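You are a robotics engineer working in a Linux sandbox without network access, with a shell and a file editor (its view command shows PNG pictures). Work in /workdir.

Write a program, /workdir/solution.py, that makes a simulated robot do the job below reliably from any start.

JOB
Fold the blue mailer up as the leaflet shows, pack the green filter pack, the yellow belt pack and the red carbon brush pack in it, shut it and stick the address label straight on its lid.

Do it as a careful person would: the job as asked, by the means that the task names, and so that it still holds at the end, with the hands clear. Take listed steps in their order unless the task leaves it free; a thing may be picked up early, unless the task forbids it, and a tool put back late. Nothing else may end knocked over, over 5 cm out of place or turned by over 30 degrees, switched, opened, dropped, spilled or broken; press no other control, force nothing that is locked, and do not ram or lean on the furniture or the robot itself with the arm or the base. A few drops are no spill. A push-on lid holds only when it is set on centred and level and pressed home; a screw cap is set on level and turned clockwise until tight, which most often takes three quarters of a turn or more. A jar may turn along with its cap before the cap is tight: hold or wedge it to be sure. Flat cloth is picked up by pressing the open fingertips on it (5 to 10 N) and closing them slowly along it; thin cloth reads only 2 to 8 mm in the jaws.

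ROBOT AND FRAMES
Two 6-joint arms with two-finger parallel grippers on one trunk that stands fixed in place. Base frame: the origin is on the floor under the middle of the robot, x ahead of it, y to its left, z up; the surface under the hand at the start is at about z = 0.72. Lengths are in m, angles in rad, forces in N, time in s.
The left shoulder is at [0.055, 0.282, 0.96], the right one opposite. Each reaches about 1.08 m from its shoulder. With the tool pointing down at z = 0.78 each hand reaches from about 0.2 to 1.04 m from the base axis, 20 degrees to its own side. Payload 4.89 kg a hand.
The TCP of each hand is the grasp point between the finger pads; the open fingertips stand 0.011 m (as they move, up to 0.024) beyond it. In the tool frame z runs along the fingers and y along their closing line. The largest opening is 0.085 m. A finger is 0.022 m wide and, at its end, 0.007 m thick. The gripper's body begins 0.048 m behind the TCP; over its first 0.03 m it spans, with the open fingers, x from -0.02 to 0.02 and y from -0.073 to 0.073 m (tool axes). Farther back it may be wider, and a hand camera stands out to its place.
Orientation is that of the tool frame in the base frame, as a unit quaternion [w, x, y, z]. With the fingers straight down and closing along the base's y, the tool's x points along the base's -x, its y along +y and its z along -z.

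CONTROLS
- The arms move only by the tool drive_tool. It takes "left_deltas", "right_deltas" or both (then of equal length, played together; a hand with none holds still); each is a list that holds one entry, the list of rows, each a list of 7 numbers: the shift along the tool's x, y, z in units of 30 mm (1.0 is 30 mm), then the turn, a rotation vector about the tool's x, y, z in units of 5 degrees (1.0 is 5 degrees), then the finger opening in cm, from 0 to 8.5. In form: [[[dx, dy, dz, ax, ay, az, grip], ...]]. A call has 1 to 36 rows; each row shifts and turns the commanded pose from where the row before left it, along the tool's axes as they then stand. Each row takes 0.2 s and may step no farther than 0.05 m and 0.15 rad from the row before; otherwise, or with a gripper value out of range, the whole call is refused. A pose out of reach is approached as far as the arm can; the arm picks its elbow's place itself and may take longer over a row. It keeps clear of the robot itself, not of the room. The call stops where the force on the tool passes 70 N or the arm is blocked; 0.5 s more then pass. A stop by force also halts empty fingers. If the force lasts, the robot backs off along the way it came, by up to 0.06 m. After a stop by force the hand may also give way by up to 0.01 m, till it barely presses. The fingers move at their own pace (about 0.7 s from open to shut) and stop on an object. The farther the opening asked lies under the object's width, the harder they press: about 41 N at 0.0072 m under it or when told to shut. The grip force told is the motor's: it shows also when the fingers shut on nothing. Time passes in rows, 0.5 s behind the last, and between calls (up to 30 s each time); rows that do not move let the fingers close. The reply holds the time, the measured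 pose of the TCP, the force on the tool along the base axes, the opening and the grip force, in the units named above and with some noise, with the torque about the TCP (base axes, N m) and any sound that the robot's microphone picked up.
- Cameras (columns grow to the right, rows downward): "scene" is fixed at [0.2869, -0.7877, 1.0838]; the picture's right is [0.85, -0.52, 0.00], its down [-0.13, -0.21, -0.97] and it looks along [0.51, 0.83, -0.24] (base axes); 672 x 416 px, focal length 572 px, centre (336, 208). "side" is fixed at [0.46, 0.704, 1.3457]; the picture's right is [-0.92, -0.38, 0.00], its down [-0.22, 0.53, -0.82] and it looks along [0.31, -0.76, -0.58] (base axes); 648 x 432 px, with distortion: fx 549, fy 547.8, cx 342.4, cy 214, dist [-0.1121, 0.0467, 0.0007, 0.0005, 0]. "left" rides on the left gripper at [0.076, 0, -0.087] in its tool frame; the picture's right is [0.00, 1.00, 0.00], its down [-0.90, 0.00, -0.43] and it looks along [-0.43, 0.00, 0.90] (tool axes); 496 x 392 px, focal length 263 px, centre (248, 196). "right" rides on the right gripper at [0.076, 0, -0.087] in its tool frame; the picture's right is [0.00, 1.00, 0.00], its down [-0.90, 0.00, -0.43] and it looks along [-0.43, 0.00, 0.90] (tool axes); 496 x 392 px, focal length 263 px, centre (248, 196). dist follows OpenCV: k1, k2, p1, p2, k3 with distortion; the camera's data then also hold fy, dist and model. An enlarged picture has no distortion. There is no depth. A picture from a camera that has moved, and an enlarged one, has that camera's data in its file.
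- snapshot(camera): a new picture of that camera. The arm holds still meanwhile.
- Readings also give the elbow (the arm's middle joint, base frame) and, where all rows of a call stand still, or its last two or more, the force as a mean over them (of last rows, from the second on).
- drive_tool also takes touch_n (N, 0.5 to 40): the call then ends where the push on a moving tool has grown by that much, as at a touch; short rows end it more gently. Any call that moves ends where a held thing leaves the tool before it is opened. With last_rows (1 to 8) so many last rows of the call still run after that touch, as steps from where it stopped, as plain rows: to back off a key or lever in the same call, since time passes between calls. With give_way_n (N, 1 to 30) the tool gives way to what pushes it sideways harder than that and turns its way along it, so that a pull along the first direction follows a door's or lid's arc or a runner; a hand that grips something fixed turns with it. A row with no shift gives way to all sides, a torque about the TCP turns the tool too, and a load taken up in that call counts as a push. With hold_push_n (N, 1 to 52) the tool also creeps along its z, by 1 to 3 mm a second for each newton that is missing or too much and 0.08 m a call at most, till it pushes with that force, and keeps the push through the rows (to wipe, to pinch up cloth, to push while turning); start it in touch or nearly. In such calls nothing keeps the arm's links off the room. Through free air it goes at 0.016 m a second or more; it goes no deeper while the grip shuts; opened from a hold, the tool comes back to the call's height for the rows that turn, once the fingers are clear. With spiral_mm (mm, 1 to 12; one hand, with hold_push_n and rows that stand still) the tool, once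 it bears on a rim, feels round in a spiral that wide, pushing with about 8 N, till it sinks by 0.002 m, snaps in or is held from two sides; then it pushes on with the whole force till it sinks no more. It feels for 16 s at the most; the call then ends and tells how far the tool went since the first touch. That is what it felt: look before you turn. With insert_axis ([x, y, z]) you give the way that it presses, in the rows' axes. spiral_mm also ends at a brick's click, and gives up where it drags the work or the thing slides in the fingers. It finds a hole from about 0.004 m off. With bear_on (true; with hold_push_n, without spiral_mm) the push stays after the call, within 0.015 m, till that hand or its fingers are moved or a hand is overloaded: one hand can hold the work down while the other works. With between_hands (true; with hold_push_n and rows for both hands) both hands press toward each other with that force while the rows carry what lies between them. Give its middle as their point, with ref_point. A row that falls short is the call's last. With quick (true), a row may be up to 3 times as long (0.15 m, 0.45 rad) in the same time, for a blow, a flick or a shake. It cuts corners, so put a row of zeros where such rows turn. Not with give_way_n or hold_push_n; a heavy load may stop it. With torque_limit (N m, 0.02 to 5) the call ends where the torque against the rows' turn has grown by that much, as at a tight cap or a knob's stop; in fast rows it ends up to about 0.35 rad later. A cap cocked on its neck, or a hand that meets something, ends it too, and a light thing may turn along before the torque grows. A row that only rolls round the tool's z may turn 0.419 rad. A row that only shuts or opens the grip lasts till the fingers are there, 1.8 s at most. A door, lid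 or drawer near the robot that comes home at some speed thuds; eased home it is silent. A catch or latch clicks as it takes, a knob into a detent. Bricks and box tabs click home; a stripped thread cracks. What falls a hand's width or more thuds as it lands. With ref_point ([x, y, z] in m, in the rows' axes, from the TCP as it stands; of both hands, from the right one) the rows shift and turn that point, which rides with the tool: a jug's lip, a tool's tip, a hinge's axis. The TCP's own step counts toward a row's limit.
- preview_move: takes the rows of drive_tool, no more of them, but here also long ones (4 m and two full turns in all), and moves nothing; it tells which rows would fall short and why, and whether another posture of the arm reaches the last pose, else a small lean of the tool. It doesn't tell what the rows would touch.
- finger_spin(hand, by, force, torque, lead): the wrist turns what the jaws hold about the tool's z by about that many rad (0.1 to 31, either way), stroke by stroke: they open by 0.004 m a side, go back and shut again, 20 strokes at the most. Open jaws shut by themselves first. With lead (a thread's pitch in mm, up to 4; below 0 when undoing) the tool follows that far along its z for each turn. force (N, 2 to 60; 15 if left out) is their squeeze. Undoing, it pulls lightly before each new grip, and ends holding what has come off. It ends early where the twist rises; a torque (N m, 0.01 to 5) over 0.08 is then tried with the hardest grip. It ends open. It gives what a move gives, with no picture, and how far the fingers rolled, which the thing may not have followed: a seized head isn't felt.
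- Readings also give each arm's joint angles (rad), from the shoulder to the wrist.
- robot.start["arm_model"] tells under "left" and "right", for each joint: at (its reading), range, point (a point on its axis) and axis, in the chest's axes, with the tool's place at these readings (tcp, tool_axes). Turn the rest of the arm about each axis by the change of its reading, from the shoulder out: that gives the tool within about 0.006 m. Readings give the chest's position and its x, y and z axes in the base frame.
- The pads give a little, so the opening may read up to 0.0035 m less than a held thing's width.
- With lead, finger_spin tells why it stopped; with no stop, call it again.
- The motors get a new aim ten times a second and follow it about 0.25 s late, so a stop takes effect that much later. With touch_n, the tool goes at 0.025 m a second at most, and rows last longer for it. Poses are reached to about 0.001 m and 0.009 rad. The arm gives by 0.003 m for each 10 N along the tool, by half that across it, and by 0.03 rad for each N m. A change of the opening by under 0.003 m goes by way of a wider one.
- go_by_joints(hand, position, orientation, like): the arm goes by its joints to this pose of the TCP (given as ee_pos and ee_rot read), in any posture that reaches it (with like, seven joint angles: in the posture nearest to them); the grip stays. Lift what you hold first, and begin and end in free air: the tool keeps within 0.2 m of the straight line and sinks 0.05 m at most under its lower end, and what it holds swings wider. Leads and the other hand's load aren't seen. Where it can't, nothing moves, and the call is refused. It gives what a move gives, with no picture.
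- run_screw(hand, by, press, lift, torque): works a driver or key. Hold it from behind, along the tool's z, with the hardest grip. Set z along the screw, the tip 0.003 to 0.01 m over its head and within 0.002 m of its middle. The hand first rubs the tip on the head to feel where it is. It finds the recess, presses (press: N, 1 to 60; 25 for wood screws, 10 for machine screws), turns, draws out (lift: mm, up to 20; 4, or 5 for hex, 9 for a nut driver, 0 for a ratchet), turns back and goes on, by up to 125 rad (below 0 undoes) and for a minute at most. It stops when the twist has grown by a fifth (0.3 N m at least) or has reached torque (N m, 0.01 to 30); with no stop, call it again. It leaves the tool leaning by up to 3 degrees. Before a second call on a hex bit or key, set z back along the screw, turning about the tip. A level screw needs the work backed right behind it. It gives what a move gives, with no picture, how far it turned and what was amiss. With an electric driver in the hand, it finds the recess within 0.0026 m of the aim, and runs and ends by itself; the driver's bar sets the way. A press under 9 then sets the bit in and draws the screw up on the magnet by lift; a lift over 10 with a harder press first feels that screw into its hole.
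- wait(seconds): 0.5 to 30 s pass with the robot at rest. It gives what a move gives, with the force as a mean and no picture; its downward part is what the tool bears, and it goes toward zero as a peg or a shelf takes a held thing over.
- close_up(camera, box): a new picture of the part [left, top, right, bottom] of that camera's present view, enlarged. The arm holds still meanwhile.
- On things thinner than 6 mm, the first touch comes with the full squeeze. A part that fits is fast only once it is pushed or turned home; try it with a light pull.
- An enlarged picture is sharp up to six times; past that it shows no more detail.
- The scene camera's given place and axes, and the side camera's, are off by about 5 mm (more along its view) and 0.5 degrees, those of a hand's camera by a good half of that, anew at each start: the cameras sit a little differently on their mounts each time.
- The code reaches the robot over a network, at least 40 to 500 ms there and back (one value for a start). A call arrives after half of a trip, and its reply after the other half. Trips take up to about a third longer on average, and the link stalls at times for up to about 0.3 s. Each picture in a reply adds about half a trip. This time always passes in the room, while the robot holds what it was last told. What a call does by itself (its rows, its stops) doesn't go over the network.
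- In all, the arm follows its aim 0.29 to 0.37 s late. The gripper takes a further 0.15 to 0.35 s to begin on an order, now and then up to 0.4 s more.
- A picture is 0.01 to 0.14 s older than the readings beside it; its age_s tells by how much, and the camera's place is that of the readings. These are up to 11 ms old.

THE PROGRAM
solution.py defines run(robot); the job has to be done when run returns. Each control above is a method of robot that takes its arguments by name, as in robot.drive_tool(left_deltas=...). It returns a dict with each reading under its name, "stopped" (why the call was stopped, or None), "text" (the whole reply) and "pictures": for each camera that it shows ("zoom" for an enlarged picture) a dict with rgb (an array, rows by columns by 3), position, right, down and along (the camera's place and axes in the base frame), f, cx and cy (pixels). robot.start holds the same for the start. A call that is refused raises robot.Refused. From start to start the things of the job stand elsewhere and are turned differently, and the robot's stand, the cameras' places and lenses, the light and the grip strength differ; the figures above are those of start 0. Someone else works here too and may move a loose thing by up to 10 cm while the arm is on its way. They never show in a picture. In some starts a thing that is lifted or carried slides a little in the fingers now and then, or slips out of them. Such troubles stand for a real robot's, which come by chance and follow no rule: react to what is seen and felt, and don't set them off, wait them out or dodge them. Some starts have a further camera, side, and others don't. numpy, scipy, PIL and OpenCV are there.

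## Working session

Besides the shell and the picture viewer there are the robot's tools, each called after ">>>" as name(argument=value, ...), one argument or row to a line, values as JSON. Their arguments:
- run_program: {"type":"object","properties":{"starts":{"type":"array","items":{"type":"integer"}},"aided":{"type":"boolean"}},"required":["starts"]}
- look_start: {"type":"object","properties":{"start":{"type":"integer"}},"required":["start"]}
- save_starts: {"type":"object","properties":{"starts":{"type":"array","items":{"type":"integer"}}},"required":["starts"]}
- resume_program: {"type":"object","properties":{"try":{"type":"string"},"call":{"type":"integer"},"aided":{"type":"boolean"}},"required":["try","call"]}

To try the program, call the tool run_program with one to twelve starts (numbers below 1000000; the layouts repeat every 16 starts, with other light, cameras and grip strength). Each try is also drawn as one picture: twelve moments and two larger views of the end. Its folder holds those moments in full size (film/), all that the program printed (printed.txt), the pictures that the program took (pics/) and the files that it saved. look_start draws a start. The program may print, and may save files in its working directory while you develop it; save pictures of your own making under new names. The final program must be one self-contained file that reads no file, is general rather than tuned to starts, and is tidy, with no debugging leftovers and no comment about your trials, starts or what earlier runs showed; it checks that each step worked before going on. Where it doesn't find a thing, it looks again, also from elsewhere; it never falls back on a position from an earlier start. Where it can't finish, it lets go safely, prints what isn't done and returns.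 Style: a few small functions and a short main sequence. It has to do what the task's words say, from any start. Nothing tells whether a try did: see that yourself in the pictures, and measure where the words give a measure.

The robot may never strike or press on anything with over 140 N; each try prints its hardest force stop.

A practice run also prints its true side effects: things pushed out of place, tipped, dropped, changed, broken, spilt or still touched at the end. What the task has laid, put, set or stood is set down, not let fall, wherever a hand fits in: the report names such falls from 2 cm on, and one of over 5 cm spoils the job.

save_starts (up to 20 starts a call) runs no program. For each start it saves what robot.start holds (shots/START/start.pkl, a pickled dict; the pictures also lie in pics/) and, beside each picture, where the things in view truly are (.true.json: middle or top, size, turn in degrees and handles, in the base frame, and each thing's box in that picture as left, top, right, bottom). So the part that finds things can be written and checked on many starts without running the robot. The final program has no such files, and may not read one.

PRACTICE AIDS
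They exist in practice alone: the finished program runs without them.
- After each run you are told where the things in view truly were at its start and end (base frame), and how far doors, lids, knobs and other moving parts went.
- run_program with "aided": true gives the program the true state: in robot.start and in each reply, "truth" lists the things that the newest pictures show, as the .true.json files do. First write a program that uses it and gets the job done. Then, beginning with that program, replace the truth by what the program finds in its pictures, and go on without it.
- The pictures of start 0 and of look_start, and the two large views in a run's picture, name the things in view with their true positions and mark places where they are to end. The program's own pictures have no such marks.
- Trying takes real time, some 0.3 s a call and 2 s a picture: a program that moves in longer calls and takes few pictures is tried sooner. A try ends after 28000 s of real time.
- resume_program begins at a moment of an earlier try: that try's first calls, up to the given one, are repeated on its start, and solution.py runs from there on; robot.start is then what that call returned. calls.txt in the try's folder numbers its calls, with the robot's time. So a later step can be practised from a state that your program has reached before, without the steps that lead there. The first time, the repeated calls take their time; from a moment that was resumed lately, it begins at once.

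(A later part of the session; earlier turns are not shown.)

```bash
cd /workdir && cat src/d_survey.py src/e_slide.py src/f_fold.py
```

```text
# ---------------------------------------------------------------- looking round

def lookout(side, which=0):
    """Places over the table from which a hand's camera sees the mailer and its own side."""
    tip, axes = [((-40, 185, 255), (0, 12, 0)), ((20, 170, 250), (0, 8, -90)), ((70, 260, 270), (-25, 0, 0)),
                 ((-70, 330, 300), (-10, -10, 0))][which]
    return Pose(vec(*tip) * (1, side, 1), lean(axes[0], side * axes[1], side * axes[2]), 85)


def look_round(cell, which, frame):
    return cell.look_from({side: lookout(side, which) for side in SIDES}, frame)


def on_table(cell):
    def allowed(frame):
        u, v, _ = cell.table.local(frame[:3])
        return -10 < u < 520 and abs(v) < 540
    return allowed


def locate_blank(cell, views):
    ahead = Frame((cell.aim[LEFT].tip[0] + cell.aim[RIGHT].tip[0]) / 2, 0, TABLE_HEIGHT, 0)
    for which in (0, 2, 3, None):
        cell.box = find_blank(views)
        if cell.box:
            return
        if which is not None:
            views = look_round(cell, which, ahead)
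    raise Trouble("the mailer was not found")


def calibrate(cell, views, height_spread):
    """Fit the flat blank's place together with the way the hand cameras sit on their mounts."""
    x, match = refine(views, "blue", placed(mailer_faces({})), cell.box, (10, 10, height_spread, 5), calibrate=True)
    if match < 0.7:
        raise Trouble("the mailer does not lie as it was first seen")
    cell.box = Frame(*x)


def survey(cell):
    """Find the blank, the table's edge and the loose things."""
    locate_blank(cell, cell.views(*SIDES, pictures=cell.robot.start["pictures"]))
    near = look_round(cell, 0, cell.box._replace(yaw=np.clip(cell.box.yaw, -15, 15)))
    square = cell.box._replace(yaw=find_table_edge(near, cell.box).yaw)
    views = near + look_round(cell, 1, square) + look_round(cell, 2, square)
    calibrate(cell, views, 1)
    cell.table = find_table_edge(near, cell.box)
    for _ in range(2):
        cell.label = cell.label or find_label(views, cell.box.z + FEEDER[2], on_table(cell))
        cell.packs = {colour: cell.packs.get(colour) or find_pack(views, colour, cell.box.z, on_table(cell)) for colour in PACKS}
        if cell.label and all(cell.packs.values()):
            return
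        views = look_round(cell, 3, square)
    raise Trouble("the label or a pack was not found")


def fit_mailer(views, box, angles, changed):
    """The mailer's frame, its creases, and the match. The changed creases are tried at all angles."""
    names = list(angles)

    def shape(x):
        return placed(mailer_faces(dict(zip(names, x[4:]))))(x[:4])

    x = vec(*box, *angles.values())
    for _ in range(2):
        for name in changed:
            k, expected = 4 + names.index(name), angles[name]
            trials = [np.r_[x[:k], angle, x[k + 1:]] for angle in (expected, *range(-20, expected, 10))]
            x = max(trials, key=lambda trial: cover(views, "blue", shape(trial)) - 0.3 * min(abs(trial[k] - expected), 40))
        _, x = climb(views, "blue", shape, x, (2, 2, 0, 1, *[name == "back" for name in names]))
    x, match = refine(views, "blue", shape, x, (10, 10, 0.1, 5, *[5] * len(names)))
    return Frame(*x[:4]), dict(zip(names, np.minimum(x[4:], 92))), match


def measure(cell, expected=()):
    """Bring the hands up and see how the mailer lies and how far its creases are folded."""
    for _ in range(3):
        before, views = cell.box, look_round(cell, 0, cell.box) + look_round(cell, 1, cell.box)
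        cell.move_both({side: [lookout(side)] for side in SIDES})
        cell.box, angles, match = fit_mailer(views, before, {**cell.angles, **dict(expected)}, expected)
        if match > 0.6 and np.hypot(*before.local(cell.box[:3])[:2]) < 30:
            cell.angles = angles
            return
    raise Trouble("the mailer does not look as it should")


# ---------------------------------------------------------------- sliding the blank to the table's edge

EDGE_U = -87  # where the table's edge is to lie, so that a finger gets under the front wall
BLANK = [(-117, 221, 145), (-56, 56, 234), (221, 279, 83)]  # rectangles: u from, u to, half width
ELBOWROOM = [(-130, 130, 285)]
STRETCHES = [vec(110, 390, 200), vec(90, 105, 505)]  # the wrist's farthest places while folding


def clearance(frame, rectangles, points):
    u, v, _ = frame.local(points).T
    return min(np.max([u0 - u, u - u1, abs(v) - half], 0).min(initial=999) for u0, u1, half in rectangles)


def between(start, end, share):
    return Frame(*(start + share * vec(end.x - start.x, end.y - start.y, 0, wrap(end.yaw - start.yaw))))


def glide(start, end, step):
    """Frames on the way from one to the other; the blank's sides move by about a step between them."""
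    length = np.hypot(end.x - start.x, end.y - start.y) + 2.4 * abs(wrap(end.yaw - start.yaw))
    return [between(start, end, share) for share in span(0, 1, step / max(length, step))[1:]]


def workplace(cell):
    """The place on the table's edge that is clearest of the feeder and the packs, and easy to reach."""
    feeder = cell.label.world([(u, v, 0) for u in span(-35, 107, 15) for v in span(-60, 60, 15)])
    packs = np.vstack([np.zeros((0, 3))] + [pack.world(flat_face(*PACKS[colour][:2]))
                                           for colour, pack in cell.packs.items() if pack])

    def cost(place):
        way = glide(cell.box, place, 20)
        stretch = max(overreach(side, place.world(wrist * (1, side, 1))) for side in SIDES for wrist in STRETCHES)
        lacks = (15 - min(clearance(frame, BLANK, feeder) for frame in way), 10 - clearance(place, ELBOWROOM, feeder),
                 10 - min(clearance(frame, BLANK, packs) for frame in way), 25 - clearance(place, BLANK, packs), stretch)
        return np.maximum(lacks, 0) @ (10, 10, 1, 1, 2) + 0.2 * stretch + abs(place.yaw - cell.table.yaw)

    return min((cell.table.shifted(-EDGE_U, v, 0, turn) for v in span(-180, 180, 10) for turn in (-5, 0, 5)), key=cost)


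def drag(cell, goal):
    """Press a fingertip of each hand on the blank and carry it along."""
    tips = {side: Pose(vec(0, side * 135, CARD), lean(-8, side * 8)) for side in SIDES}
    cell.look_from({side: tip.by(0, 0, 50) for side, tip in tips.items()})
    cell.move_both({side: [tip.by(0, 0, 4).slow(15)] for side, tip in tips.items()})
    cell.move_both({side: [tip.by(0, 0, 4)] for side, tip in tips.items()}, rest=5, hold_push_n=10)
    cell.settle(*SIDES)
    table = np.mean([cell.aim[side].tip[2] for side in SIDES]) - CARD - 1.5
    held = {side: cell.where(side) for side in SIDES}
    way = glide(cell.box, goal, 7)
    cell.move_both({side: [frame.world_pose(pose) for frame in way] for side, pose in held.items()},
                   Frame(0, 0, 0, 0), rest=1, hold_push_n=10)
    cell.settle(*SIDES)
    cell.box = goal._replace(z=table)
    cell.move_both({side: [cell.where(side).by(0, 0, 40)] for side in SIDES})


def slide_to_edge(cell):
    goal = workplace(cell)
    for excess in (0, 0.6, 0.6, 0.6, 0.3, 0.3):  # the card lags behind the fingers
        drag(cell, between(cell.box, goal, 1 + excess))
        measure(cell)
        u, v, _ = goal.local(cell.box[:3])
        if abs(u) < 6 and abs(v) < 15 and abs(wrap(cell.box.yaw - goal.yaw)) < 3:
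            calibrate(cell, look_round(cell, 0, cell.box) + look_round(cell, 1, cell.box), 0.1)
            return
    raise Trouble("the blank did not slide to the table's edge")


# ---------------------------------------------------------------- folding the tray

FINGER_END = np.array([(x, side * y, -h) for x in (-11, 11) for side in SIDES for y, h in ((6.5, 0), (12, 7))])


def pushing(point, push, along, axes):
    """The shut fingers with their foremost corner behind this point of a panel's middle plane."""
    corners = FINGER_END @ axes.T
    touch = np.average(corners, 0, np.exp(corners @ push))
    return Pose(point - push * ((corners @ push).max() + CARD / 2) - along * (touch @ along), axes)


def hold_down(cell, side, u, v, axes, gap, hover=25):
    """Pin the card to the table with two open fingertips, at about 25 N."""
    touch = Pose(vec(u, v, CARD + 11 * abs(axes[2, 0]) + (gap / 2 + 6) * abs(axes[2, 1])), axes, gap)
    cell.move(side, touch.by(0, 0, hover), touch.by(0, 0, 6), touch.by(0, 0, -12).slow(3), rest=1)


def rise(cell, side, height):
    cell.move(side, cell.where(side).by(0, 0, height))


def overfold(cell, side, pose):
    """Press a wall down until the fingertips are really at the pose, and let the crease set."""
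    extra = 4
    for _ in range(4):
        cell.move(side, pose.by(0, 0, -extra).slow(3), rest=2)
        short = cell.box.local(cell.hand(side).tip)[2] - pose.tip[2]
        if short < 0.8:
            break
        extra += min(1.3 * short, 6)
    cell.move(side, pose.by(0, 0, -extra), rest=7)


def check_pinch(cell, side, panel):
    if not 0.8 < cell.gap(side) < 2 * CARD:
        raise Trouble(f"the {panel} is not in the fingers")


def wall_grip(side):
    return Pose(vec(-WALL_U, side * 50, 33), lean(0, side * 15, -side * 90))


def grip_wall(cell, side):
    """Hold the mailer by its front wall."""
    grip = wall_grip(side)
    cell.move(side, grip.by(0, side * 15, 60).open(45), *map(grip.open, (45, 20, 20, 10, 0, 0)), rest=3)
    check_pinch(cell, side, "front wall")


def release_wall(cell, side):
    grip = wall_grip(side).open(35)
    cell.move(side, *[grip] * 4, grip.by(0, side * 18, 70))


def tilt(cell, side, about_v, start, end, step):
    """Roll the mailer, held by its front wall, about a line on the table."""
    poses = [wall_grip(side).turned(vec(0, about_v, 0), rot_u(-side * angle)) for angle in span(start, end, step)]
    cell.move(side, *poses, rest=2 * (end > 0))


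def under_front(angle):
    axes = lean(ramp(angle, [45, 100], [-45, 0]), -8)
    push, along = vec(sin(angle), 0, cos(angle)), vec(-cos(angle), 0, sin(angle))
    hinge = vec(-WALL_U, -50, CARD / 2) - push * CARD / 2 + 11 * axes[:, 0]
    if angle < 45:
        return Pose(hinge + 63 * along + 18 * axes[:, 2], axes)
    return Pose(hinge + 45 / sin(max(angle, 90)) * along, axes)


def fold_front(cell):
    """Lift the overhanging front wall from below and fold it far over, so that it springs back upright."""
    hold_down(cell, LEFT, 64, 25, lean(0, 35, -90), 65)
    below, above = under_front(-5), Pose(vec(-9, -50, 47), lean(0, -8), 0, 6)
    cell.move(RIGHT, below.by(-35, 0, 120), below.by(-35, 0, 0), *map(under_front, span(-5, 130, 7)), above, rest=1)
    overfold(cell, RIGHT, above.by(3, 0, -11.5))
    upright = under_front(95)
    cell.move(RIGHT, above, *map(under_front, span(130, 95, 10)), upright.by(-25, 0, 0).slow(8), upright.by(-25, 0, 50))
    rise(cell, LEFT, 130)


def under_lid(angle, radius=181, v=60):
    axes = lean(ramp(angle, [10, 70], [-5, 10]), ramp(angle, [100, 130], [50, 45]))
    push, along = vec(-sin(angle), 0, cos(angle)), vec(cos(angle), 0, sin(angle))
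    pose = pushing(vec(WALL_U, v, CARD / 2) + radius * along, push, along, axes)
    return pose.by(*-push * ramp(angle, [0, 90], [16, 0]))


def raise_lid(cell):
    """Tilt the blank to get a finger under the tuck, and swing the lid up on the back wall."""
    under, out = under_lid(16, v=64), under_lid(35, v=150)
    cell.move(LEFT, Pose(vec(100, 150, 130), under.axes), under.by(0, 70, 90))
    grip_wall(cell, RIGHT)
    tilt(cell, RIGHT, -165, 0, 17, 3)
    cell.move(LEFT, under.by(0, 50, 0), under.slow(12), rest=1)
    tilt(cell, RIGHT, -165, 17, 0, 3)
    release_wall(cell, RIGHT)
    hold_down(cell, RIGHT, -8, -20, lean(-13), 80, hover=85)
    cell.move(LEFT, *[under_lid(angle, v=ramp(angle, [16, 45], [64, 56])) for angle in span(16, 94, 6)], rest=4)
    cell.move(LEFT, *[under_lid(angle, v=56) for angle in span(94, 35, 12)], out, out.by(-80, 50, 80))
    rise(cell, RIGHT, 100)


def fold_back(cell):
    """Fold the back wall far over; the finger moves down from the tuck onto the wall itself."""
    hold_down(cell, RIGHT, 0, -215, lean(0, 0, 90), 65)
    behind = [under_lid(angle) for angle in span(cell.angles["back"] - 15, 70, 8)]
    over = [*map(under_lid, span(70, 132, 6)), *[under_lid(133, r, ramp(r, [76, 165], [30, 60])) for r in span(181, 76, 18)]]
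    cell.move(LEFT, behind[0].by(-50, 130, 70), behind[0].by(0, 80, 0), *behind, *over, rest=1)
    overfold(cell, LEFT, under_lid(152, 60, 30))
    cell.move(LEFT, *over[::-1], over[0].by(0, 70, 20), over[0].by(-100, 140, 20))
    rise(cell, RIGHT, 110)


def behind_ear(wall, side, angle, sag=0):
    """The wall is +1 for the back and -1 for the front; it may sag outward by some degrees."""
    along, push = vec(-wall * sin(angle), side * cos(angle), 0), vec(-wall * cos(angle), -side * sin(angle), 0)
    if wall > 0:
        stages = [-15, 5, 25, 45, 105, 125, 145, 162]
        axes = lean(ramp(angle, stages, [1, -5, -13, -20, -20, -25, -30, -33]),
                    side * ramp(angle, stages, [56, 51, 50, 45, 45, 35, 26, 24]))
        radius, height = ramp(angle, [-35, -15, 25], [43, 38, 39]), 19
    else:
        axes, radius, height = lean(ramp(angle, [0, 90], [-10, 0]), side * 8), 32, 36
    pose = pushing(vec(wall * WALL_U, side * 95.7, 0) + radius * along, push, along, axes)
    return pose.by(wall * sag * ramp(angle, [-20, 30], [0.9, 0]), 0, height - pose.tip[2])


def fold_ears(cell, side):
    def sweep(wall, start, end, step):
        sag = max(88 - cell.angles["back" if wall > 0 else "front"], 0)
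        return [behind_ear(wall, side, angle, sag) for angle in span(start, end, step)]

    grip_wall(cell, -side)
    if cell.angles[HAND[side] + " back ear"] < 75:
        inward, outward = sweep(1, -38, 170, 9), sweep(1, 170, 70, 14)
        cell.move(side, inward[0].by(-20, side * 48, 45), inward[0].by(0, side * 34, 3), *inward, rest=8)
        cell.move(side, *outward, outward[-1].by(-25, side * 40, 60))
    inward, outward = sweep(-1, -48, 170, 10), sweep(-1, 170, 75, 14)
    cell.move(side, inward[0].by(0, 0, 50), *inward, rest=8)
    cell.move(side, *outward, outward[-1].by(0, 0, 60))
    release_wall(cell, -side)


def right_back_wall(cell, side):
    """Push the lid forward from behind, so that the back wall stays upright."""
    def at(u, v, z, step=45):
        return Pose(vec(u, side * v, z), lean(-10, side * 10), 0, step)

    cell.move(side, at(0, 190, 245), at(140, 170, 245), at(140, 60, 245), at(140, 60, 200), at(51, 60, 208, 12),
              at(51, 60, 208), at(88, 60, 208, 12), at(88, 60, 250), at(0, 190, 250))


def under_side(side, angle):
    axes = lean(ramp(angle, [50, 92], [-45, -8]), side * ramp(angle, [15, 50, 100], [0, 36, 5]))
    radius, behind = ramp(angle, [15, 40, 65, 100], [112, 120, 118, 110]), ramp(angle, [20, 100], [10, 8])
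    return Pose(vec(ramp(angle, [50, 95], [-39, -8]), side * (WALL_V + radius * cos(angle) + behind * sin(angle)),
                    CARD / 2 + radius * sin(angle) - behind * cos(angle)), axes)


def over_side(side, angle):
    """The inner finger turns the inner wall down while the outer finger comes to lie outside."""
    axes, gap = lean(-8, side * ramp(angle, [110, 150], [5, 0])), ramp(angle, [110, 165], [0, 50])
    touch = vec(-6, side * (93 + 47 * cos(angle) + 2 * sin(angle)), 65.2 + 47 * sin(angle) - 2 * cos(angle))
    return Pose(touch + side * axes[:, 1] * (gap / 2 + 6.5), axes, gap)


def astride(side, gap, height=35):
    return Pose(vec(-6, side * (101.5 - gap / 2), height), lean(-8), gap)


def roll_side(cell, side):
    """Tilt the mailer to get a finger under the side flap, raise it and roll it over the ears."""
    under = under_side(side, 12)
    cell.move(side, under.by(-55, 0, 80))
    tilt(cell, -side, -side * WALL_V, 0, 9.5, 2)
    cell.move(side, under.by(-45, 0, 0), under.slow(10), rest=1)
    tilt(cell, -side, -side * WALL_V, 9.5, 0, 2)
    cell.move(side, *[under_side(side, angle) for angle in span(12, 100, 5)],
              *[over_side(side, angle) for angle in span(110, 180, 5)], rest=2)


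def regain_side(cell, side):
    """Straddle a rolled side flap that has sprung open, and bring it upright."""
    poses = [astride(side, 50, 48).turned(vec(0, side * WALL_V, 0), rot_u(side * (angle - 90)))
             for angle in span(cell.angles[HAND[side] + " outer"] - 10, 90, 5)]
    cell.move(side, poses[0].back(70), *[pose.slow(10) for pose in poses], rest=1)


def pinch_side(cell, side):
    """Pinch the double wall flat. Rocking the hand outward lifts the tabs over the floor."""
    closing = [astride(side, gap) for gap in (45, 40, 35, 30, 25, 21, 18, 15, 12) for _ in range(2)]
    shut = astride(side, 11).open(0)
    cell.move(side, astride(side, 50).slow(7), *closing, rest=1)
    for most in (6, 10, 10, 12, 12, 12):
        rocking = [shut.turned(shut.tip, rot_u(-side * most * share)) for share in (0.3, 0.6, 1, 1, 1, 0.6, 0.3, 0)]
        cell.move(side, *[shut] * 3, *rocking, rest=2)
        if cell.gap(side) < 11:
            cell.move(side, shut.by(0, 0, -13).slow(3), rest=2)
            cell.move(side, *[astride(side, gap, 32) for gap in (14, 14, 14, 20, 25)], astride(side, 25, 80))
            return
    raise Trouble("the side wall does not fold flat")


def seat_side(cell, side):
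    above = Pose(vec(-6, side * 94.5, 80), lean(-8))
    cell.move(side, above, rest=3)
    cell.settle(side)
    cell.move(side, above.by(0, 0, -6), above.by(0, 0, -25).slow(3), rest=2)
    cell.move(side, above, above.by(-10, side * 40, 55))


def lock_side(cell, side):
    """Fold a side wall over the ears and press its tabs home."""
    outer, top, inner = (cell.angles.get(HAND[side] + part, 0) for part in (" outer", " top", " inner"))
    grip_wall(cell, -side)
    if cell.angles["back"] < 86:
        right_back_wall(cell, side)
    (regain_side if outer > 30 and top + inner > 80 else roll_side)(cell, side)
    pinch_side(cell, side)
    seat_side(cell, side)
    release_wall(cell, -side)
    if cell.angles.get(HAND[-side] + " outer", 0) > 75:
        seat_side(cell, -side)
```

```bash
cd /workdir && cat src/g_pack.py src/h_shut.py src/i_label.py src/z_main.py
```

```text
# ---------------------------------------------------------------- packing

GRIP_HEIGHT, PACK_U = 9, 3  # the packs lie a little toward the back, leaving room for the tuck


def in_box(cell, frame):
    return (abs(cell.box.local(frame[:3])[:2]) < (WALL_U, WALL_V)).all()


def outside_box(cell):
    return lambda frame: on_table(cell)(frame) and not in_box(cell, frame)


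def facing(point):
    """A frame at the point with u pointing away from the left shoulder."""
    return Frame(*point[:3], np.degrees(np.arctan2(*(point[:2] - SHOULDER[:2])[::-1])))


def travel(cell, frame, pose):
    """Take the left hand to a pose, round the upright lid."""
    start, end = cell.where(LEFT), cell.box.local_pose(frame.world_pose(pose))
    (u0, v0, z0), (u1, v1, z1) = start.tip, end.tip
    round_lid = max(u0, u1) > 0 and min(u0, u1) < 200 and min(v0, v1) < 260
    way = [spot.by(0, max(260 - spot.tip[1], 0), max(z0, z1) - spot.tip[2]) for spot in (start, end)] if round_lid else []
    cell.move(LEFT, *way, end, rest=1)
    cell.settle(LEFT)


def locate_pack(cell, colour):
    """Look for a pack from above its last known place, and then from all round."""
    for which in (None, 2, 0, 3, 1):
        if which is None and cell.packs[colour]:
            travel(cell, facing(cell.packs[colour]), Pose(vec(-50, 0, 150), lean(-25), 85))
            views = cell.views(LEFT)
        else:
            travel(cell, cell.box, lookout(LEFT))
            views = look_round(cell, which or 0, cell.box)
        cell.packs[colour] = find_pack(views, colour, cell.box.z, outside_box(cell))
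        if cell.packs[colour]:
            return cell.packs[colour]
    raise Trouble(f"the {colour} pack was not found")


def rake(cell, frame, above, shift):
    """Set a fingertip on the pack below and draw it along."""
    travel(cell, frame, above.by(0, 0, 70))
    cell.move(LEFT, above, frame=frame, rest=1)
    cell.move(LEFT, above.by(0, 0, -16).slow(3), frame=frame, touch_n=3)
    top = cell.where(LEFT, frame).by(0, 0, -1.5)
    cell.move(LEFT, top, *[top.by(*shift, 0).slow(8)] * 2, top.by(*shift, 75), frame=frame)


def holds(cell, colour):
    cell.laden = abs(cell.gap(LEFT) - PACKS[colour][1]) < 5
    return cell.laden


def pick_pack(cell, colour):
    width = PACKS[colour][1]
    grip = Pose(vec(0, 0, GRIP_HEIGHT), lean(-10), width + 20)
    for _ in range(6):
        pack = locate_pack(cell, colour)
        pack = pack._replace(yaw=facing(pack).yaw + wrap(pack.yaw - facing(pack).yaw, 180))
        if overreach(LEFT, pack.world(grip.back(WRIST).tip)) > 0:
            rake(cell, facing(pack), Pose(vec(0, 0, 33), lean(-35)), (-110, 0))
            cell.packs[colour] = facing(pack).shifted(-110, 0)
            continue
        travel(cell, pack, grip.by(0, 0, 90))
        cell.move(LEFT, grip.by(0, 0, 35), frame=pack, rest=2)
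        seen = find_pack(cell.views(LEFT), colour, cell.box.z, outside_box(cell))
        if seen and np.hypot(*pack.local(seen[:3])[:2]) < 8:
            pack = seen._replace(yaw=pack.yaw + wrap(seen.yaw - pack.yaw, 180))
            if cell.move(LEFT, grip.by(0, 0, 18), grip.slow(6), frame=pack, touch_n=6):
                cell.move(LEFT, grip.open(width - 9), frame=pack, rest=4)
                if holds(cell, colour):
                    cell.move(LEFT, grip.by(0, 0, 88).open(width - 9), frame=pack)
                    return
                cell.move(LEFT, grip, frame=pack, rest=3)
        rise(cell, LEFT, 70)
    raise Trouble(f"the {colour} pack could not be picked up")


def place_pack(cell, colour, v, lowest):
    """Set the pack down in the mailer, unless it has slipped out on the way."""
    width = PACKS[colour][1]
    down = Pose(vec(PACK_U, v, CARD + GRIP_HEIGHT), lean(-10), width - 9)
    travel(cell, cell.box, down.by(-7, 0, 86))
    if holds(cell, colour):
        cell.views(LEFT)
        cell.move(LEFT, down.by(0, 0, 16), rest=1)
        cell.move(LEFT, down.by(0, 0, lowest - down.tip[2]).slow(3), touch_n=4)
        free = cell.where(LEFT).open(width + 5)
        cell.laden = False
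        cell.move(LEFT, *[free] * 4, free.by(0, 0, 30), free.by(-10, 0, 90))


def packs_inside(cell):
    """Where the packs lie that are on the mailer's floor, in its frame."""
    travel(cell, cell.box, Pose(vec(3, 0, 168), lean(), 85))
    views = cell.views(LEFT)
    found = {colour: find_pack(views, colour, cell.box.z + CARD, partial(in_box, cell)) for colour in PACKS}
    return {colour: Frame(*cell.box.local(pack[:3]), wrap(pack.yaw - cell.box.yaw, 180)) for colour, pack in found.items() if pack}


def shove(cell, colour, v, side):
    """Push the pack that lies at v toward a side wall, leaving room there for the lid's wing."""
    width = PACKS[colour][1]
    start, end = (Pose(vec(PACK_U, at, 8), lean(-10)) for at in (v - side * (width / 2 + 17), side * (67 - width)))
    cell.move(LEFT, start.by(-14, 0, 100), start.by(0, 0, 28), rest=1)
    cell.move(LEFT, start.slow(6), touch_n=5)
    cell.move(LEFT, end.slow(8), end, end.by(0, -side * 8, 0), start.by(0, 0, 30), start.by(-14, 0, 100))


def clear_lid_way(cell, inside):
    """Draw back a pack that lies where a wing or the tuck will come down; False if none does."""
    for colour, pack in inside.items():
        length, width, _ = PACKS[colour]
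        u, v = np.clip(pack.x, length / 2 - 41, 99), np.clip(pack.y, width / 2 - 79, 79 - width / 2)
        if max(abs(u - pack.x), abs(v - pack.y)) > 4:
            grip_wall(cell, RIGHT)
            rake(cell, cell.box, Pose(vec(pack.x, np.clip(pack.y, -47, 47), 34), lean(-10)), (u - pack.x, v - pack.y))
            release_wall(cell, RIGHT)
            cell.move(RIGHT, lookout(RIGHT))
            return True
    return False


def pack_all(cell):
    """The first two packs go to the sides, the third between them, where only the fingers' thin ends fit."""
    for _ in range(14):
        inside = packs_inside(cell)
        missing = sorted(set(PACKS) - set(inside), key=lambda colour: cell.packs[colour].x if cell.packs[colour] else np.inf)
        if not missing:
            if not clear_lid_way(cell, inside):
                return
            continue
        sides = list(zip(sorted(inside, key=lambda colour: inside[colour].y), (RIGHT, LEFT)))
        short = [(colour, inside[colour].y, side) for colour, side in sides if side * inside[colour].y + PACKS[colour][1] / 2 < 73]
        if short:
            shove(cell, *short[-1])
            continue
        pick_pack(cell, missing[0])
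        if len(inside) < 2:
            place_pack(cell, missing[0], (-20, 24)[len(inside)], 8)
        else:
            place_pack(cell, missing[0], np.mean([inside[colour].y - side * PACKS[colour][1] / 2 for colour, side in sides]), 16.5)
    raise Trouble("the packs do not lie in the mailer as they should")


# ---------------------------------------------------------------- shutting the lid

def brace(cell, side):
    """Hold the mailer down by the top of a side wall, clear of the lid."""
    top = Pose(vec(-4, side * 104, 64), lean(0, side * 26, -side * 90), 62)
    cell.move(side, top.by(0, side * 70, 60), top.by(0, side * 8, 15), *[top.by(0, 0, 6)] * 2, top.by(0, 0, -12).slow(3), rest=1)


def release_brace(cell, side):
    cell.move(side, cell.where(side).by(0, side * 30, 80))


def behind_wing(side, angle):
    along, push = vec(-sin(angle), side * cos(angle), 0), vec(-cos(angle), -side * sin(angle), 0)
    axes = lean(ramp(angle, [-15, 30, 150], [10, -10, -28]), side * ramp(angle, [90, 150], [50, 30]))
    hinge = vec(ramp(angle, [-20, 0, 30, 70, 130], [66, 58, 48, 55, 69]), side * 87.5, 0)
    pose = pushing(hinge + 42 * along, push, along, axes)
    return pose.by(0, 0, 117 - pose.tip[2])


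def fold_wing(cell, side):
    other_folded = cell.angles.get(HAND[-side] + " wing", 0) > 45
    (brace if other_folded else grip_wall)(cell, -side)
    inward, outward = ([behind_wing(side, angle) for angle in sweep] for sweep in (span(-22, 150, 9), span(150, 65, 14)))
    cell.move(side, inward[0].by(-60, side * 90, 30), inward[0].by(0, side * 50, 15), *inward, rest=8)
    cell.move(side, *outward, outward[-1].by(-40, side * 50, 40))
    (release_brace if other_folded else release_wall)(cell, -side)


def lid_edge(rise):
    """The middle of the crease between lid and tuck when the lid stands this far above level."""
    return vec(WALL_U - 104 * cos(rise), 0, 65.3 + 104 * sin(rise))


def lid_rise(cell):
    return 180 - cell.angles["back"] - cell.angles.get("lid", 0)


def on_tuck(rise, slant=76):
    """Pinching the tuck, which slants forward from the vertical, with the lid at this rise."""
    return Pose(lid_edge(rise) + (3, -50, 0) + 28 * vec(-sin(slant), 0, cos(slant)), lean(-slant, 0, 90))


def fold_tuck(cell):
    """Turn the tuck forward, and tip the lid back to fold it far over."""
    rise = lid_rise(cell)
    slant = np.clip(cell.angles.get("tuck", 0) + 90 - rise, -10, 76)
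    grip, free = on_tuck(rise, slant), on_tuck(90).open(30)
    turning = [on_tuck(ramp(t, [0, 0.5, 1], [rise, 112, 150]), ramp(t, [0, 0.7], [slant, 76])) for t in span(0, 1, 0.035)]
    brace(cell, LEFT)
    cell.move(RIGHT, grip.back(60).by(-70, -140, 0).open(60), grip.back(60).open(60),
              *map(grip.open, (60, 40, 25, 15, 8, 0, 0)), rest=2)
    check_pinch(cell, RIGHT, "tuck")
    cell.move(RIGHT, *turning, rest=7)
    check_pinch(cell, RIGHT, "tuck")
    cell.move(RIGHT, *map(on_tuck, span(150, 85, 5)), *map(free.open, (0, 10, 20, 30, 30)),
              free.back(50).slow(15), free.back(50).by(-10, -60, 60))
    release_brace(cell, LEFT)


def on_lid(rise):
    return lid_edge(rise) + 33 * vec(cos(rise), 0, -sin(rise)) + CARD / 2 * vec(sin(rise), 0, cos(rise)) + (0, 15, 0)


def astride_lid(rise, tuck):
    """One fingertip on the lid and one on the tuck."""
    droop = tuck - rise
    low = lid_edge(rise) - 36 * vec(cos(droop), 0, sin(droop)) + CARD / 2 * vec(-sin(droop), 0, cos(droop)) + (0, 15, 0)
    line = on_lid(rise) - low
    return Pose(low + line / 2, lean(-np.degrees(np.arctan2(line[2], line[0])), 0, 90), np.linalg.norm(line))


def lowering_lid(rise):
    turn, gap = ramp(rise, [17, 26], [10, 34]), ramp(rise, [17, 26], [48, 40])
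    return Pose(on_lid(rise) - gap / 2 * vec(cos(turn), 0, sin(turn)), lean(-turn, 0, 90), gap)


def tuck_lid_in(cell):
    """Bring the lid down with the tuck curled in behind the front wall."""
    draw = [Pose(lid_edge(rise) + (-30, 15, -12), lean(ramp(rise, [58, 75, 98], [15, 10, 0]), 0, 90), 85)
            for rise in span(max(lid_rise(cell), 55) + 6, 58, 5)]
    curl = [astride_lid(ramp(t, [0, 0.4, 0.8, 1], [60, 45, 35, 26]), ramp(t, [0, 0.8, 1], [50, 118, 116]))
            for t in span(0.2, 1, 0.045)]
    brace(cell, LEFT)
    cell.move(RIGHT, draw[0].by(0, -150, 70), draw[0].by(0, 0, 65), *draw, curl[0], rest=1)
    cell.move(RIGHT, *curl, rest=1)
    cell.move(RIGHT, *map(lowering_lid, span(26, 8, 1.5)), rest=2)
    cell.move(RIGHT, lowering_lid(8).by(0, 0, 25).slow(5), lowering_lid(8).by(0, -80, 100))
    release_brace(cell, LEFT)


def press_lid(cell):
    """Press the lid home, lift the finger and feel whether it has stayed down."""
    top = Pose(vec(-32, 0, RIM), lean(0, 0, 90))
    cell.move(RIGHT, top.by(0, -30, 80), top.by(0, 0, 45), top.by(0, 0, 28).slow(10), rest=1)
    cell.move(RIGHT, top.by(0, 0, -7).slow(3), rest=6, touch_n=22)
    cell.move(RIGHT, top.by(0, 0, 25).slow(5), rest=3)
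    cell.move(RIGHT, top.by(0, 0, -1).slow(3), touch_n=1.5)
    height = cell.box.local(cell.hand(RIGHT).tip)[2]
    cell.move(RIGHT, top.by(0, 0, 30).slow(8), top.by(0, -60, 100))
    if height > RIM + 3:
        raise Trouble("the lid does not stay shut")


# ---------------------------------------------------------------- the label

LABEL_V = -18  # the leaflet shows it this far from the middle of the lid


def on_corner(depth=10, gap=0):
    """In the label's frame: the fingers on its free right corner, which they bend up by 40 degrees."""
    return Pose(vec(-11.7 - depth * cos(40), -36, 0.5 + depth * sin(40)), lean(-50, 0, 90), gap)


def locate_label(cell):
    """Look for the label from above its last known place, and then from all round."""
    for which in (None, 2, 0, 3, 1):
        if which is None and cell.label:
            views = cell.look_from({RIGHT: Pose(vec(-60, 0, 110), lean(-30), 85)}, cell.label._replace(yaw=0))
        else:
            views = look_round(cell, which or 0, cell.box)
        cell.label = find_label(views, cell.box.z + FEEDER[2], on_table(cell))
        if cell.label:
            return cell.label
    raise Trouble("the label was not found")


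def peel_label(cell):
    """Pinch the label's corner and roll it off its backing."""
    for _ in range(4):
        label = locate_label(cell)
        cell.move(RIGHT, on_corner(60, 36).by(0, 0, 40), on_corner(45, 36), frame=label, rest=2)
        cell.settle(RIGHT)
        seen = find_label(cell.views(RIGHT), label.z, on_table(cell))
        if seen and np.hypot(*label.local(seen[:3])[:2]) < 8:
            break
        cell.move(RIGHT, on_corner(60, 36).by(0, 0, 60), frame=label)
    rolled = [on_corner().turned(vec(0, -22.5, 0), rot_u(-angle)) for angle in span(0, 30, 5)]
    cell.move(RIGHT, on_corner(10, 36).slow(10), *[on_corner(10, gap) for gap in (36, 30, 24, 18, 12, 6, 0)], frame=label, rest=3)
    cell.move(RIGHT, *rolled, *[rolled[-1].by(0, 0, z) for z in (3, 6, 10, 16, 25, 45, 70)], on_corner().by(0, 0, 100),
              frame=label, rest=2)
    if find_label(cell.views(RIGHT), label.z, on_table(cell)):
        raise Trouble("the label is still on its feeder")


def lay_label(cell):
    """Lower the label onto the lid; the left hand pins it there while the right one lets go."""
    place = cell.box.shifted(0, LABEL_V, RIM - 0.5)
    corner, middle = on_corner(), Pose(vec(5, 5, 0), lean(0, 25, -90))
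    cell.move(RIGHT, corner.by(0, 0, 100), corner.by(0, 0, 60), frame=place, rest=2)
    cell.settle(RIGHT)
    cell.look_from({LEFT: Pose(vec(60, 95, 125), lean(0, 10, -45), 85)}, place)
    cell.look_from({LEFT: Pose(vec(25, 60, 130), lean(0, 10, -90), 85)}, place)
    cell.move(LEFT, middle.by(0, 90, 100), frame=place)
    cell.move(RIGHT, corner.by(0, 0, 50), corner.by(0, 0, 1).slow(4), frame=place, rest=2)
    cell.move(LEFT, middle.by(0, 60, 80), middle.by(0, 0, 15), middle.by(0, 0, 6), middle.by(0, 0, -2).slow(3), frame=place, rest=3)
    free = corner.by(0, 0, 1).open(12)
    cell.move(RIGHT, *map(free.open, (3, 6, 9, 12, 12, 12, 12, 12)), free.back(25).slow(3), free.by(-40, -40, 120), frame=place)
    cell.move(LEFT, middle.by(0, 0, 15), middle.by(0, 60, 80), frame=place)


def label_on_lid(cell):
    area = LABEL[0] * LABEL[1]
    for which in (0, 1):
        views = look_round(cell, which, cell.box)
        for label in find(views, "white", [flat_face(*LABEL)], cell.box.z + RIM - 1, (0.5 * area, 1.5 * area), (0, 90),
                          partial(in_box, cell)):
            return label._replace(yaw=cell.box.yaw + wrap(label.yaw - cell.box.yaw, 180))
    raise Trouble("the label is not on the lid")


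def press_label(cell):
    """Press the label down all over, and see that it lies straight."""
    label = label_on_lid(cell)
    for v in (33.7, 11.2, -11.2, -33.7):
        spots = [Pose(vec(u, v, 0), lean()) for u in (23.3, 0, -23.3)]
        cell.move(LEFT, *[spot.by(0, 0, z).slow(step) for spot in spots for z, step in ((9, 45), (-5, 4), (-5, 4), (9, 45))],
                  frame=label)
    rise(cell, LEFT, 60)
    if abs(label_on_lid(cell).yaw - cell.box.yaw) > 4:
        raise Trouble("the label is not straight")


# ---------------------------------------------------------------- the job

def creases(side, angle, *parts):
    return {f"{HAND[side]} {part}": angle for part in parts}


def ears(wall):
    return {f"{name} {wall} ear": -17 for name in HAND.values()}


JOB = [  # what is done, how, and at what angles the creases should stand afterward
    ("find the things", survey, None),
    ("slide the blank to the table's edge", slide_to_edge, None),
    ("fold the front wall", fold_front, {"front": 87, **ears("front")}),
    ("raise the lid", raise_lid, {"back": 40}),
    ("fold the back wall", fold_back, {"back": 87, **ears("back")}),
    ("fold the left ears", partial(fold_ears, side=LEFT), creases(LEFT, 88, "front ear", "back ear")),
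    ("fold the right ears", partial(fold_ears, side=RIGHT), creases(RIGHT, 88, "front ear", "back ear")),
    ("lock the right wall", partial(lock_side, side=RIGHT), creases(RIGHT, 90, "outer", "top", "inner")),
    ("lock the left wall", partial(lock_side, side=LEFT), creases(LEFT, 90, "outer", "top", "inner")),
    ("put the packs in", pack_all, {}),
    ("fold the left wing", partial(fold_wing, side=LEFT), creases(LEFT, 90, "wing")),
    ("fold the right wing", partial(fold_wing, side=RIGHT), creases(RIGHT, 90, "wing")),
    ("fold the tuck", fold_tuck, {"tuck": 75, "lid": -3}),
    ("tuck the lid in", tuck_lid_in, {"lid": 77, "tuck": 98}),
    ("press the lid shut", press_lid, {"lid": 90, "tuck": 90}),
    ("peel the label", peel_label, None),
    ("lay the label on the lid", lay_label, None),
    ("press the label down", press_label, None)]


def let_go(cell):
    """Set down what is carried, open the fingers and draw the hands up."""
    cell.settle(*SIDES)
    base = Frame(0, 0, 0, 0)
    if cell.laden:
        cell.laden, pose = False, cell.where(LEFT, base)
        cell.move(LEFT, pose.by(0, 0, TABLE_HEIGHT + GRIP_HEIGHT - pose.tip[2]).slow(5), frame=base, touch_n=4)
    for side in SIDES:
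        pose = cell.where(side, base).open(min(cell.gap(side) + 30, 85))
        cell.move(side, *[pose] * 4, pose.back(25).by(0, 0, 90).slow(15), frame=base)


def attempt(cell, action, expected):
    """Carry out a step and check it; after a failure, let go and see how things stand."""
    try:
        action(cell)
        if expected is not None:
            measure(cell, expected)
            hidden = {name: angle for name, angle in expected.items() if name.endswith(("top", "inner", "tuck"))}
            for name, angle in expected.items():
                if name not in hidden and cell.angles[name] < angle - 14 and angle > 0:
                    raise Trouble(f"the {name} crease stands at {cell.angles[name]:.0f} degrees")
            cell.angles.update(hidden)
        return True
    except (Trouble, cell.robot.Refused) as trouble:
        print("Trouble:", trouble)
    with suppress(Trouble, cell.robot.Refused):
        let_go(cell)
        if cell.table:
            measure(cell, expected or {})
    return False


def run(robot):
    cell = Cell(robot)
    for done, (_, action, expected) in enumerate(JOB):
        if not any(attempt(cell, action, expected) for _ in range(3)):
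            print("Not done:", "; ".join(name for name, *_ in JOB[done:]))
            return
    print("The mailer is folded, packed, shut and labelled.")
```

```bash
cd /workdir && cat devfoot.py extra.py sm.sh ed.py; ls runs | tail -12
```

```text
# ======== development harness (not part of the final program)
import pickle, glob, time, sys, traceback
np.set_printoptions(precision=1, suppress=True, linewidth=200)
LOG = open('log.txt', 'w'); T0 = time.time()
def log(*a): print(*a, file=LOG); LOG.flush()
TRIES = 3
_print = print
def print(*a, **k):
    if k: return _print(*a, **k)
    log('   NOTE', *a)
def short(n): return ''.join(w[0] for w in n.split()).upper()+('g' if 'wing' in n else '')
class Spy:
    def __init__(s, robot):
        s.r = robot; s.start = robot.start; s.Refused = robot.Refused; s.n = 0; s.T = {}; s.cell = None; s.t = 0; s.shots = 0; s.truth(robot.start)
    def truth(s, st):
        for t in st.get('truth') or []: s.T[t['name']] = t; t['n'] = s.n
    def __getattr__(s, name):
        def call(**k):
            out = getattr(s.r, name)(**k); s.n += 1; s.truth(out); c = s.cell
            fr = [f for f in traceback.extract_stack()[:-1] if f.name not in ('move', 'move_both', 'look_from', 'views', '<listcomp>', '<lambda>', '<dictcomp>')]
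            tag = f'{fr[-2].name}>{fr[-1].name}:{fr[-1].lineno}'
            if name == 'snapshot':
                pickle.dump(dict(picture=out['pictures'][k['camera']], reading={a: b for a, b in c.reading.items() if a not in ('pictures', 'truth', 'arm_model')}, truth=out.get('truth'), state=state(c), tag=tag, camera=k['camera']), open(f'snap_{s.n:03d}.pkl', 'wb'))
            if 't' in out:
                old = c.reading; c.reading = out; s.t = out['t']
                extra = [l[:110] for l in out['text'].split('\n') if not l.startswith(('t:', 'left_', 'right_', 'chest', 'left joints', 'right joints', 'stops so far'))]
                f = c.box or Frame(0, 0, 720, 0)
                log(f"#{s.n} t={out['t']:.0f} {tag}", *[f"{HAND[h][0].upper()}{f.local(c.hand(h).tip)} F{rot_z(-f.yaw)@c.force(h)} g{c.gap(h):.1f}" for h in SIDES if HAND[h]+'_deltas' in k or np.linalg.norm(c.force(h)) > 6], *extra)
                c.reading = old
            return out
        return call
    def report(s, what=''):
        c = s.cell; m = s.T.get('blue mailer'); o = f'   == {what} #{s.n} real {time.time()-T0:.0f} box {np.array(c.box) if c.box else None} ' + ' '.join(f'{short(k)}={v:.0f}' for k, v in c.angles.items())
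        if m and c.box:
            o += f"\n      TRUE off {c.box.local(np.array(m['centre'])*1000)-(0,0,1.5)} yaw {wrap(m['yaw']+90-c.box.yaw):.1f} tilt {m['tilt']} " + ' '.join(sorted(f"{short(n[12:])}={t['now']:.0f}" for n, t in s.T.items() if 'now' in t and s.n-t['n'] < 2 and abs(t['now']) > 2.5))
        log(o)
def state(c): return pickle.loads(pickle.dumps({k: plain(v) for k, v in c.__dict__.items() if k not in ('robot', 'reading', 'move')}))
def plain(v):
    if isinstance(v, (Frame, Pose)): return (type(v).__name__, tuple(v))
    if isinstance(v, dict): return {k: plain(x) for k, x in v.items()}
    return v
def unplain(v):
    if isinstance(v, tuple) and len(v) == 2 and isinstance(v[0], str) and v[0] in ('Frame', 'Pose'): return globals()[v[0]](*v[1])
    if isinstance(v, dict): return {k: unplain(x) for k, x in v.items()}
    return v
def run(robot):
    global SPY
    SPY = spy = Spy(robot); marks = {}; first = 0
    if RESUME:
        marks = pickle.load(open(f'/workdir/runs/{RESUME[0]}/marks.pkl', 'rb')); first = RESUME[1]
        cell = Cell.__new__(Cell); spy.n, st, cell.reading = marks[first]; cell.__dict__.update(unplain(st)); cell.robot = spy
    else: cell = Cell(spy)
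    spy.cell = cell
    for i, (name, step, expected) in list(enumerate(JOB))[first:LAST]:
        marks[i] = (spy.n, state(cell), {a: b for a, b in cell.reading.items() if a not in ('pictures', 'truth', 'arm_model')}); pickle.dump(marks, open('marks.pkl', 'wb'))
        log(f'STEP {i} {name} (call {spy.n})')
        try:
            if not any(attempt(cell, step, expected) for _ in range(TRIES)): raise Trouble('gave up')
        except Exception:
            log('FAILED', traceback.format_exc()[-900:]); spy.report('failed'); spy.snapshot(camera='left'); spy.snapshot(camera='right'); spy.report('failed'); _print('failed at', i, name); return
        log(f'   real {time.time()-T0:.0f}')
    marks[LAST or len(JOB)] = (spy.n, state(cell), {a: b for a, b in cell.reading.items() if a not in ('pictures', 'truth', 'arm_model')}); pickle.dump(marks, open('marks.pkl', 'wb'))
    extra(cell, spy)
def extra(cell, spy): pass
def true_angles(spy):
    T={n[12:].replace(' wall top',' top').replace(' wall','').replace('lid wing','wing').replace(' flap',''): t for n,t in spy.T.items() if 'now' in t and spy.n-t['n']<2}
    A={k:t['now'] for k,t in T.items()}; b=true_box(spy)
    def el(k,sg):
        a=rot_z(-b.yaw)@T[k]['axis']*(1 if 'left' in k else -1)*sg; return np.degrees(np.arctan2(a[2],a[0]*sg))
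    for k in T:
        for w,sg in (('front',-1),('back',1)):
            if w+' ear' in k and w not in A: A[w]=el(k,sg)
    for k in T:
        if 'wing' in k and 'lid' not in A and 'back' in A: A['lid']=wrap(el(k,1)-A['back'])
    return A
def true_box(spy):
    m=spy.T['blue mailer']; ys=[]
    for n,t in spy.T.items():
        if 'outer wall' in n and spy.n-t['n']<2: sg=1 if 'left' in n else -1; ys.append(np.degrees(np.arctan2(sg*t['axis'][1],sg*t['axis'][0])))
    return Frame(m['centre'][0]*1000,m['centre'][1]*1000,720,np.mean(ys+[wrap(m['yaw']+90)]))
_measure=measure; _fit=fit_mailer; MATCH=[]
def fit_mailer(*a): r=_fit(*a); MATCH.append(round(r[2],2)); return r
def measure(cell,expected=()):
    before=cell.box; MATCH.clear(); spy=SPY
    try: _measure(cell,expected)
    except Trouble: log('   measure FAILED',MATCH); raise
    m=MATCH[-1]
    if len(MATCH)>1: log('   NOTE matches',MATCH)
    o=f'   measure {m:.2f} moved {before.local(cell.box[:3])[:2]} {cell.box.yaw-before.yaw:.1f} z {cell.box.z:.1f} '
    if spy.T:
        b=true_box(spy); A=true_angles(spy); e=cell.box.local(b[:3]); o+=f'ERR {e[:2]} {b.yaw-cell.box.yaw:.1f} '+' '.join(f"{short(k)}={v:.0f}/{A.get(k,-99):.0f}" for k,v in cell.angles.items() if k in expected or k in ('front','back') or abs(v-A.get(k,v))>8)
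        o+=' | '+' '.join(f'{short(k)}={v:.0f}' for k,v in A.items() if k not in cell.angles and abs(v)>3)
        if OVERRIDE:
            if np.hypot(*e[:2])>3 or abs(b.yaw-cell.box.yaw)>1.5: cell.box=b._replace(z=cell.box.z); o+=' OVERRIDE'
            cell.angles.update({k:v for k,v in A.items() if k in cell.angles or abs(v)>3})
    else: o+=' '.join(f"{short(k)}={v:.0f}" for k,v in cell.angles.items() if k in expected or k in ('front','back'))
    log(o); return m
OVERRIDE=False
def midstep(robot,run_,step,gaps):
    global SPY
    SPY=spy=Spy(robot); marks=pickle.load(open(f'/workdir/runs/{run_}/marks.pkl','rb'))
    cell=Cell.__new__(Cell); _,st,_=marks[step]; cell.__dict__.update(unplain(st)); cell.robot=spy; cell.reading=robot.start; spy.cell=cell
    cell.aim={s:cell.hand(s,g) for s,g in zip(SIDES,gaps)}; return cell
def peek(cell,tag='',p=(0,-90,45),half=80,cams=('scene',),keys=None):
    import json
    for cam in cams:
        if cam in HAND.values(): SPY.snapshot(camera=cam); continue
        c=CAMS[cam]; P=cell.box.world(p)/1000-c['position']; z=P@c['along']; u=c['cx']+c['f']*(P@c['right'])/z; v=c['cy']+c['f']*(P@c['down'])/z; k=c['f']*half/1000/z
        SPY.close_up(camera=cam,box=[int(max(0,u-k*1.3)),int(max(0,v-k)),int(min(c['W'],u+k*1.3)),int(min(c['H'],v+k))])
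    A=true_angles(SPY); b=true_box(SPY)
    log(f'     PEEK {tag} box {cell.box.local(b[:3])[:2]} {b.yaw-cell.box.yaw:.1f}',*[f'{short(k)}={v:.0f}' for k,v in sorted(A.items()) if abs(v)>3 and (not keys or any(x in k for x in keys))])
def cams_of(run_):
    import json; from PIL import Image
    global CAMS; CAMS={}
    for n in ('scene','side'):
        for f in glob.glob(f'/workdir/runs/{run_}/pics/000_{n}.json'):
            c=json.load(open(f)); c={k:np.array(v) if isinstance(v,list) else v for k,v in c.items()}; c['W'],c['H']=Image.open(f[:-4]+'png').size; CAMS[n]=c
# sm.sh run [from-step]: short summary of a batch
for R in /workdir/runs/$1_*; do echo == $(basename $R); sed -n "/STEP ${2:-0} /,\$p" $R/log.txt | grep -E "STEP|measure |FAILED|Trouble|Error|heard|stopped|NOTE|leant|reach" | grep -vE "place_pack.*as much as|^#[^;]*[0-9] stopped in row [0-9]+ \(\w+ hand\): the held thing left the tool;[^;]*$" | sed -E 's/^STEP ([0-9]+) .*/S\1/; s/   measure / /; s/ z 7[12][0-9.]+//; s/ +/ /g' | cut -c1-${W:-230} | awk '/^S[0-9]/{printf "%s",$0; next}{print}'; done
def sub(p,a,b,n=1):
    p=p if '.' in p else __import__('glob').glob(f'/workdir/src/{p}_*.py')[0]
    s=open(p).read(); assert a in s,(p,a); assert n==0 or s.count(a)==n,(p,a,s.count(a)); open(p,'w').write(s.replace(a,b))
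060_start3
061_start3
062_start14
063_start14
064_start14
065_start14
066_start14
067_start1
067_start11
067_start3
067_start4
068_start11
```

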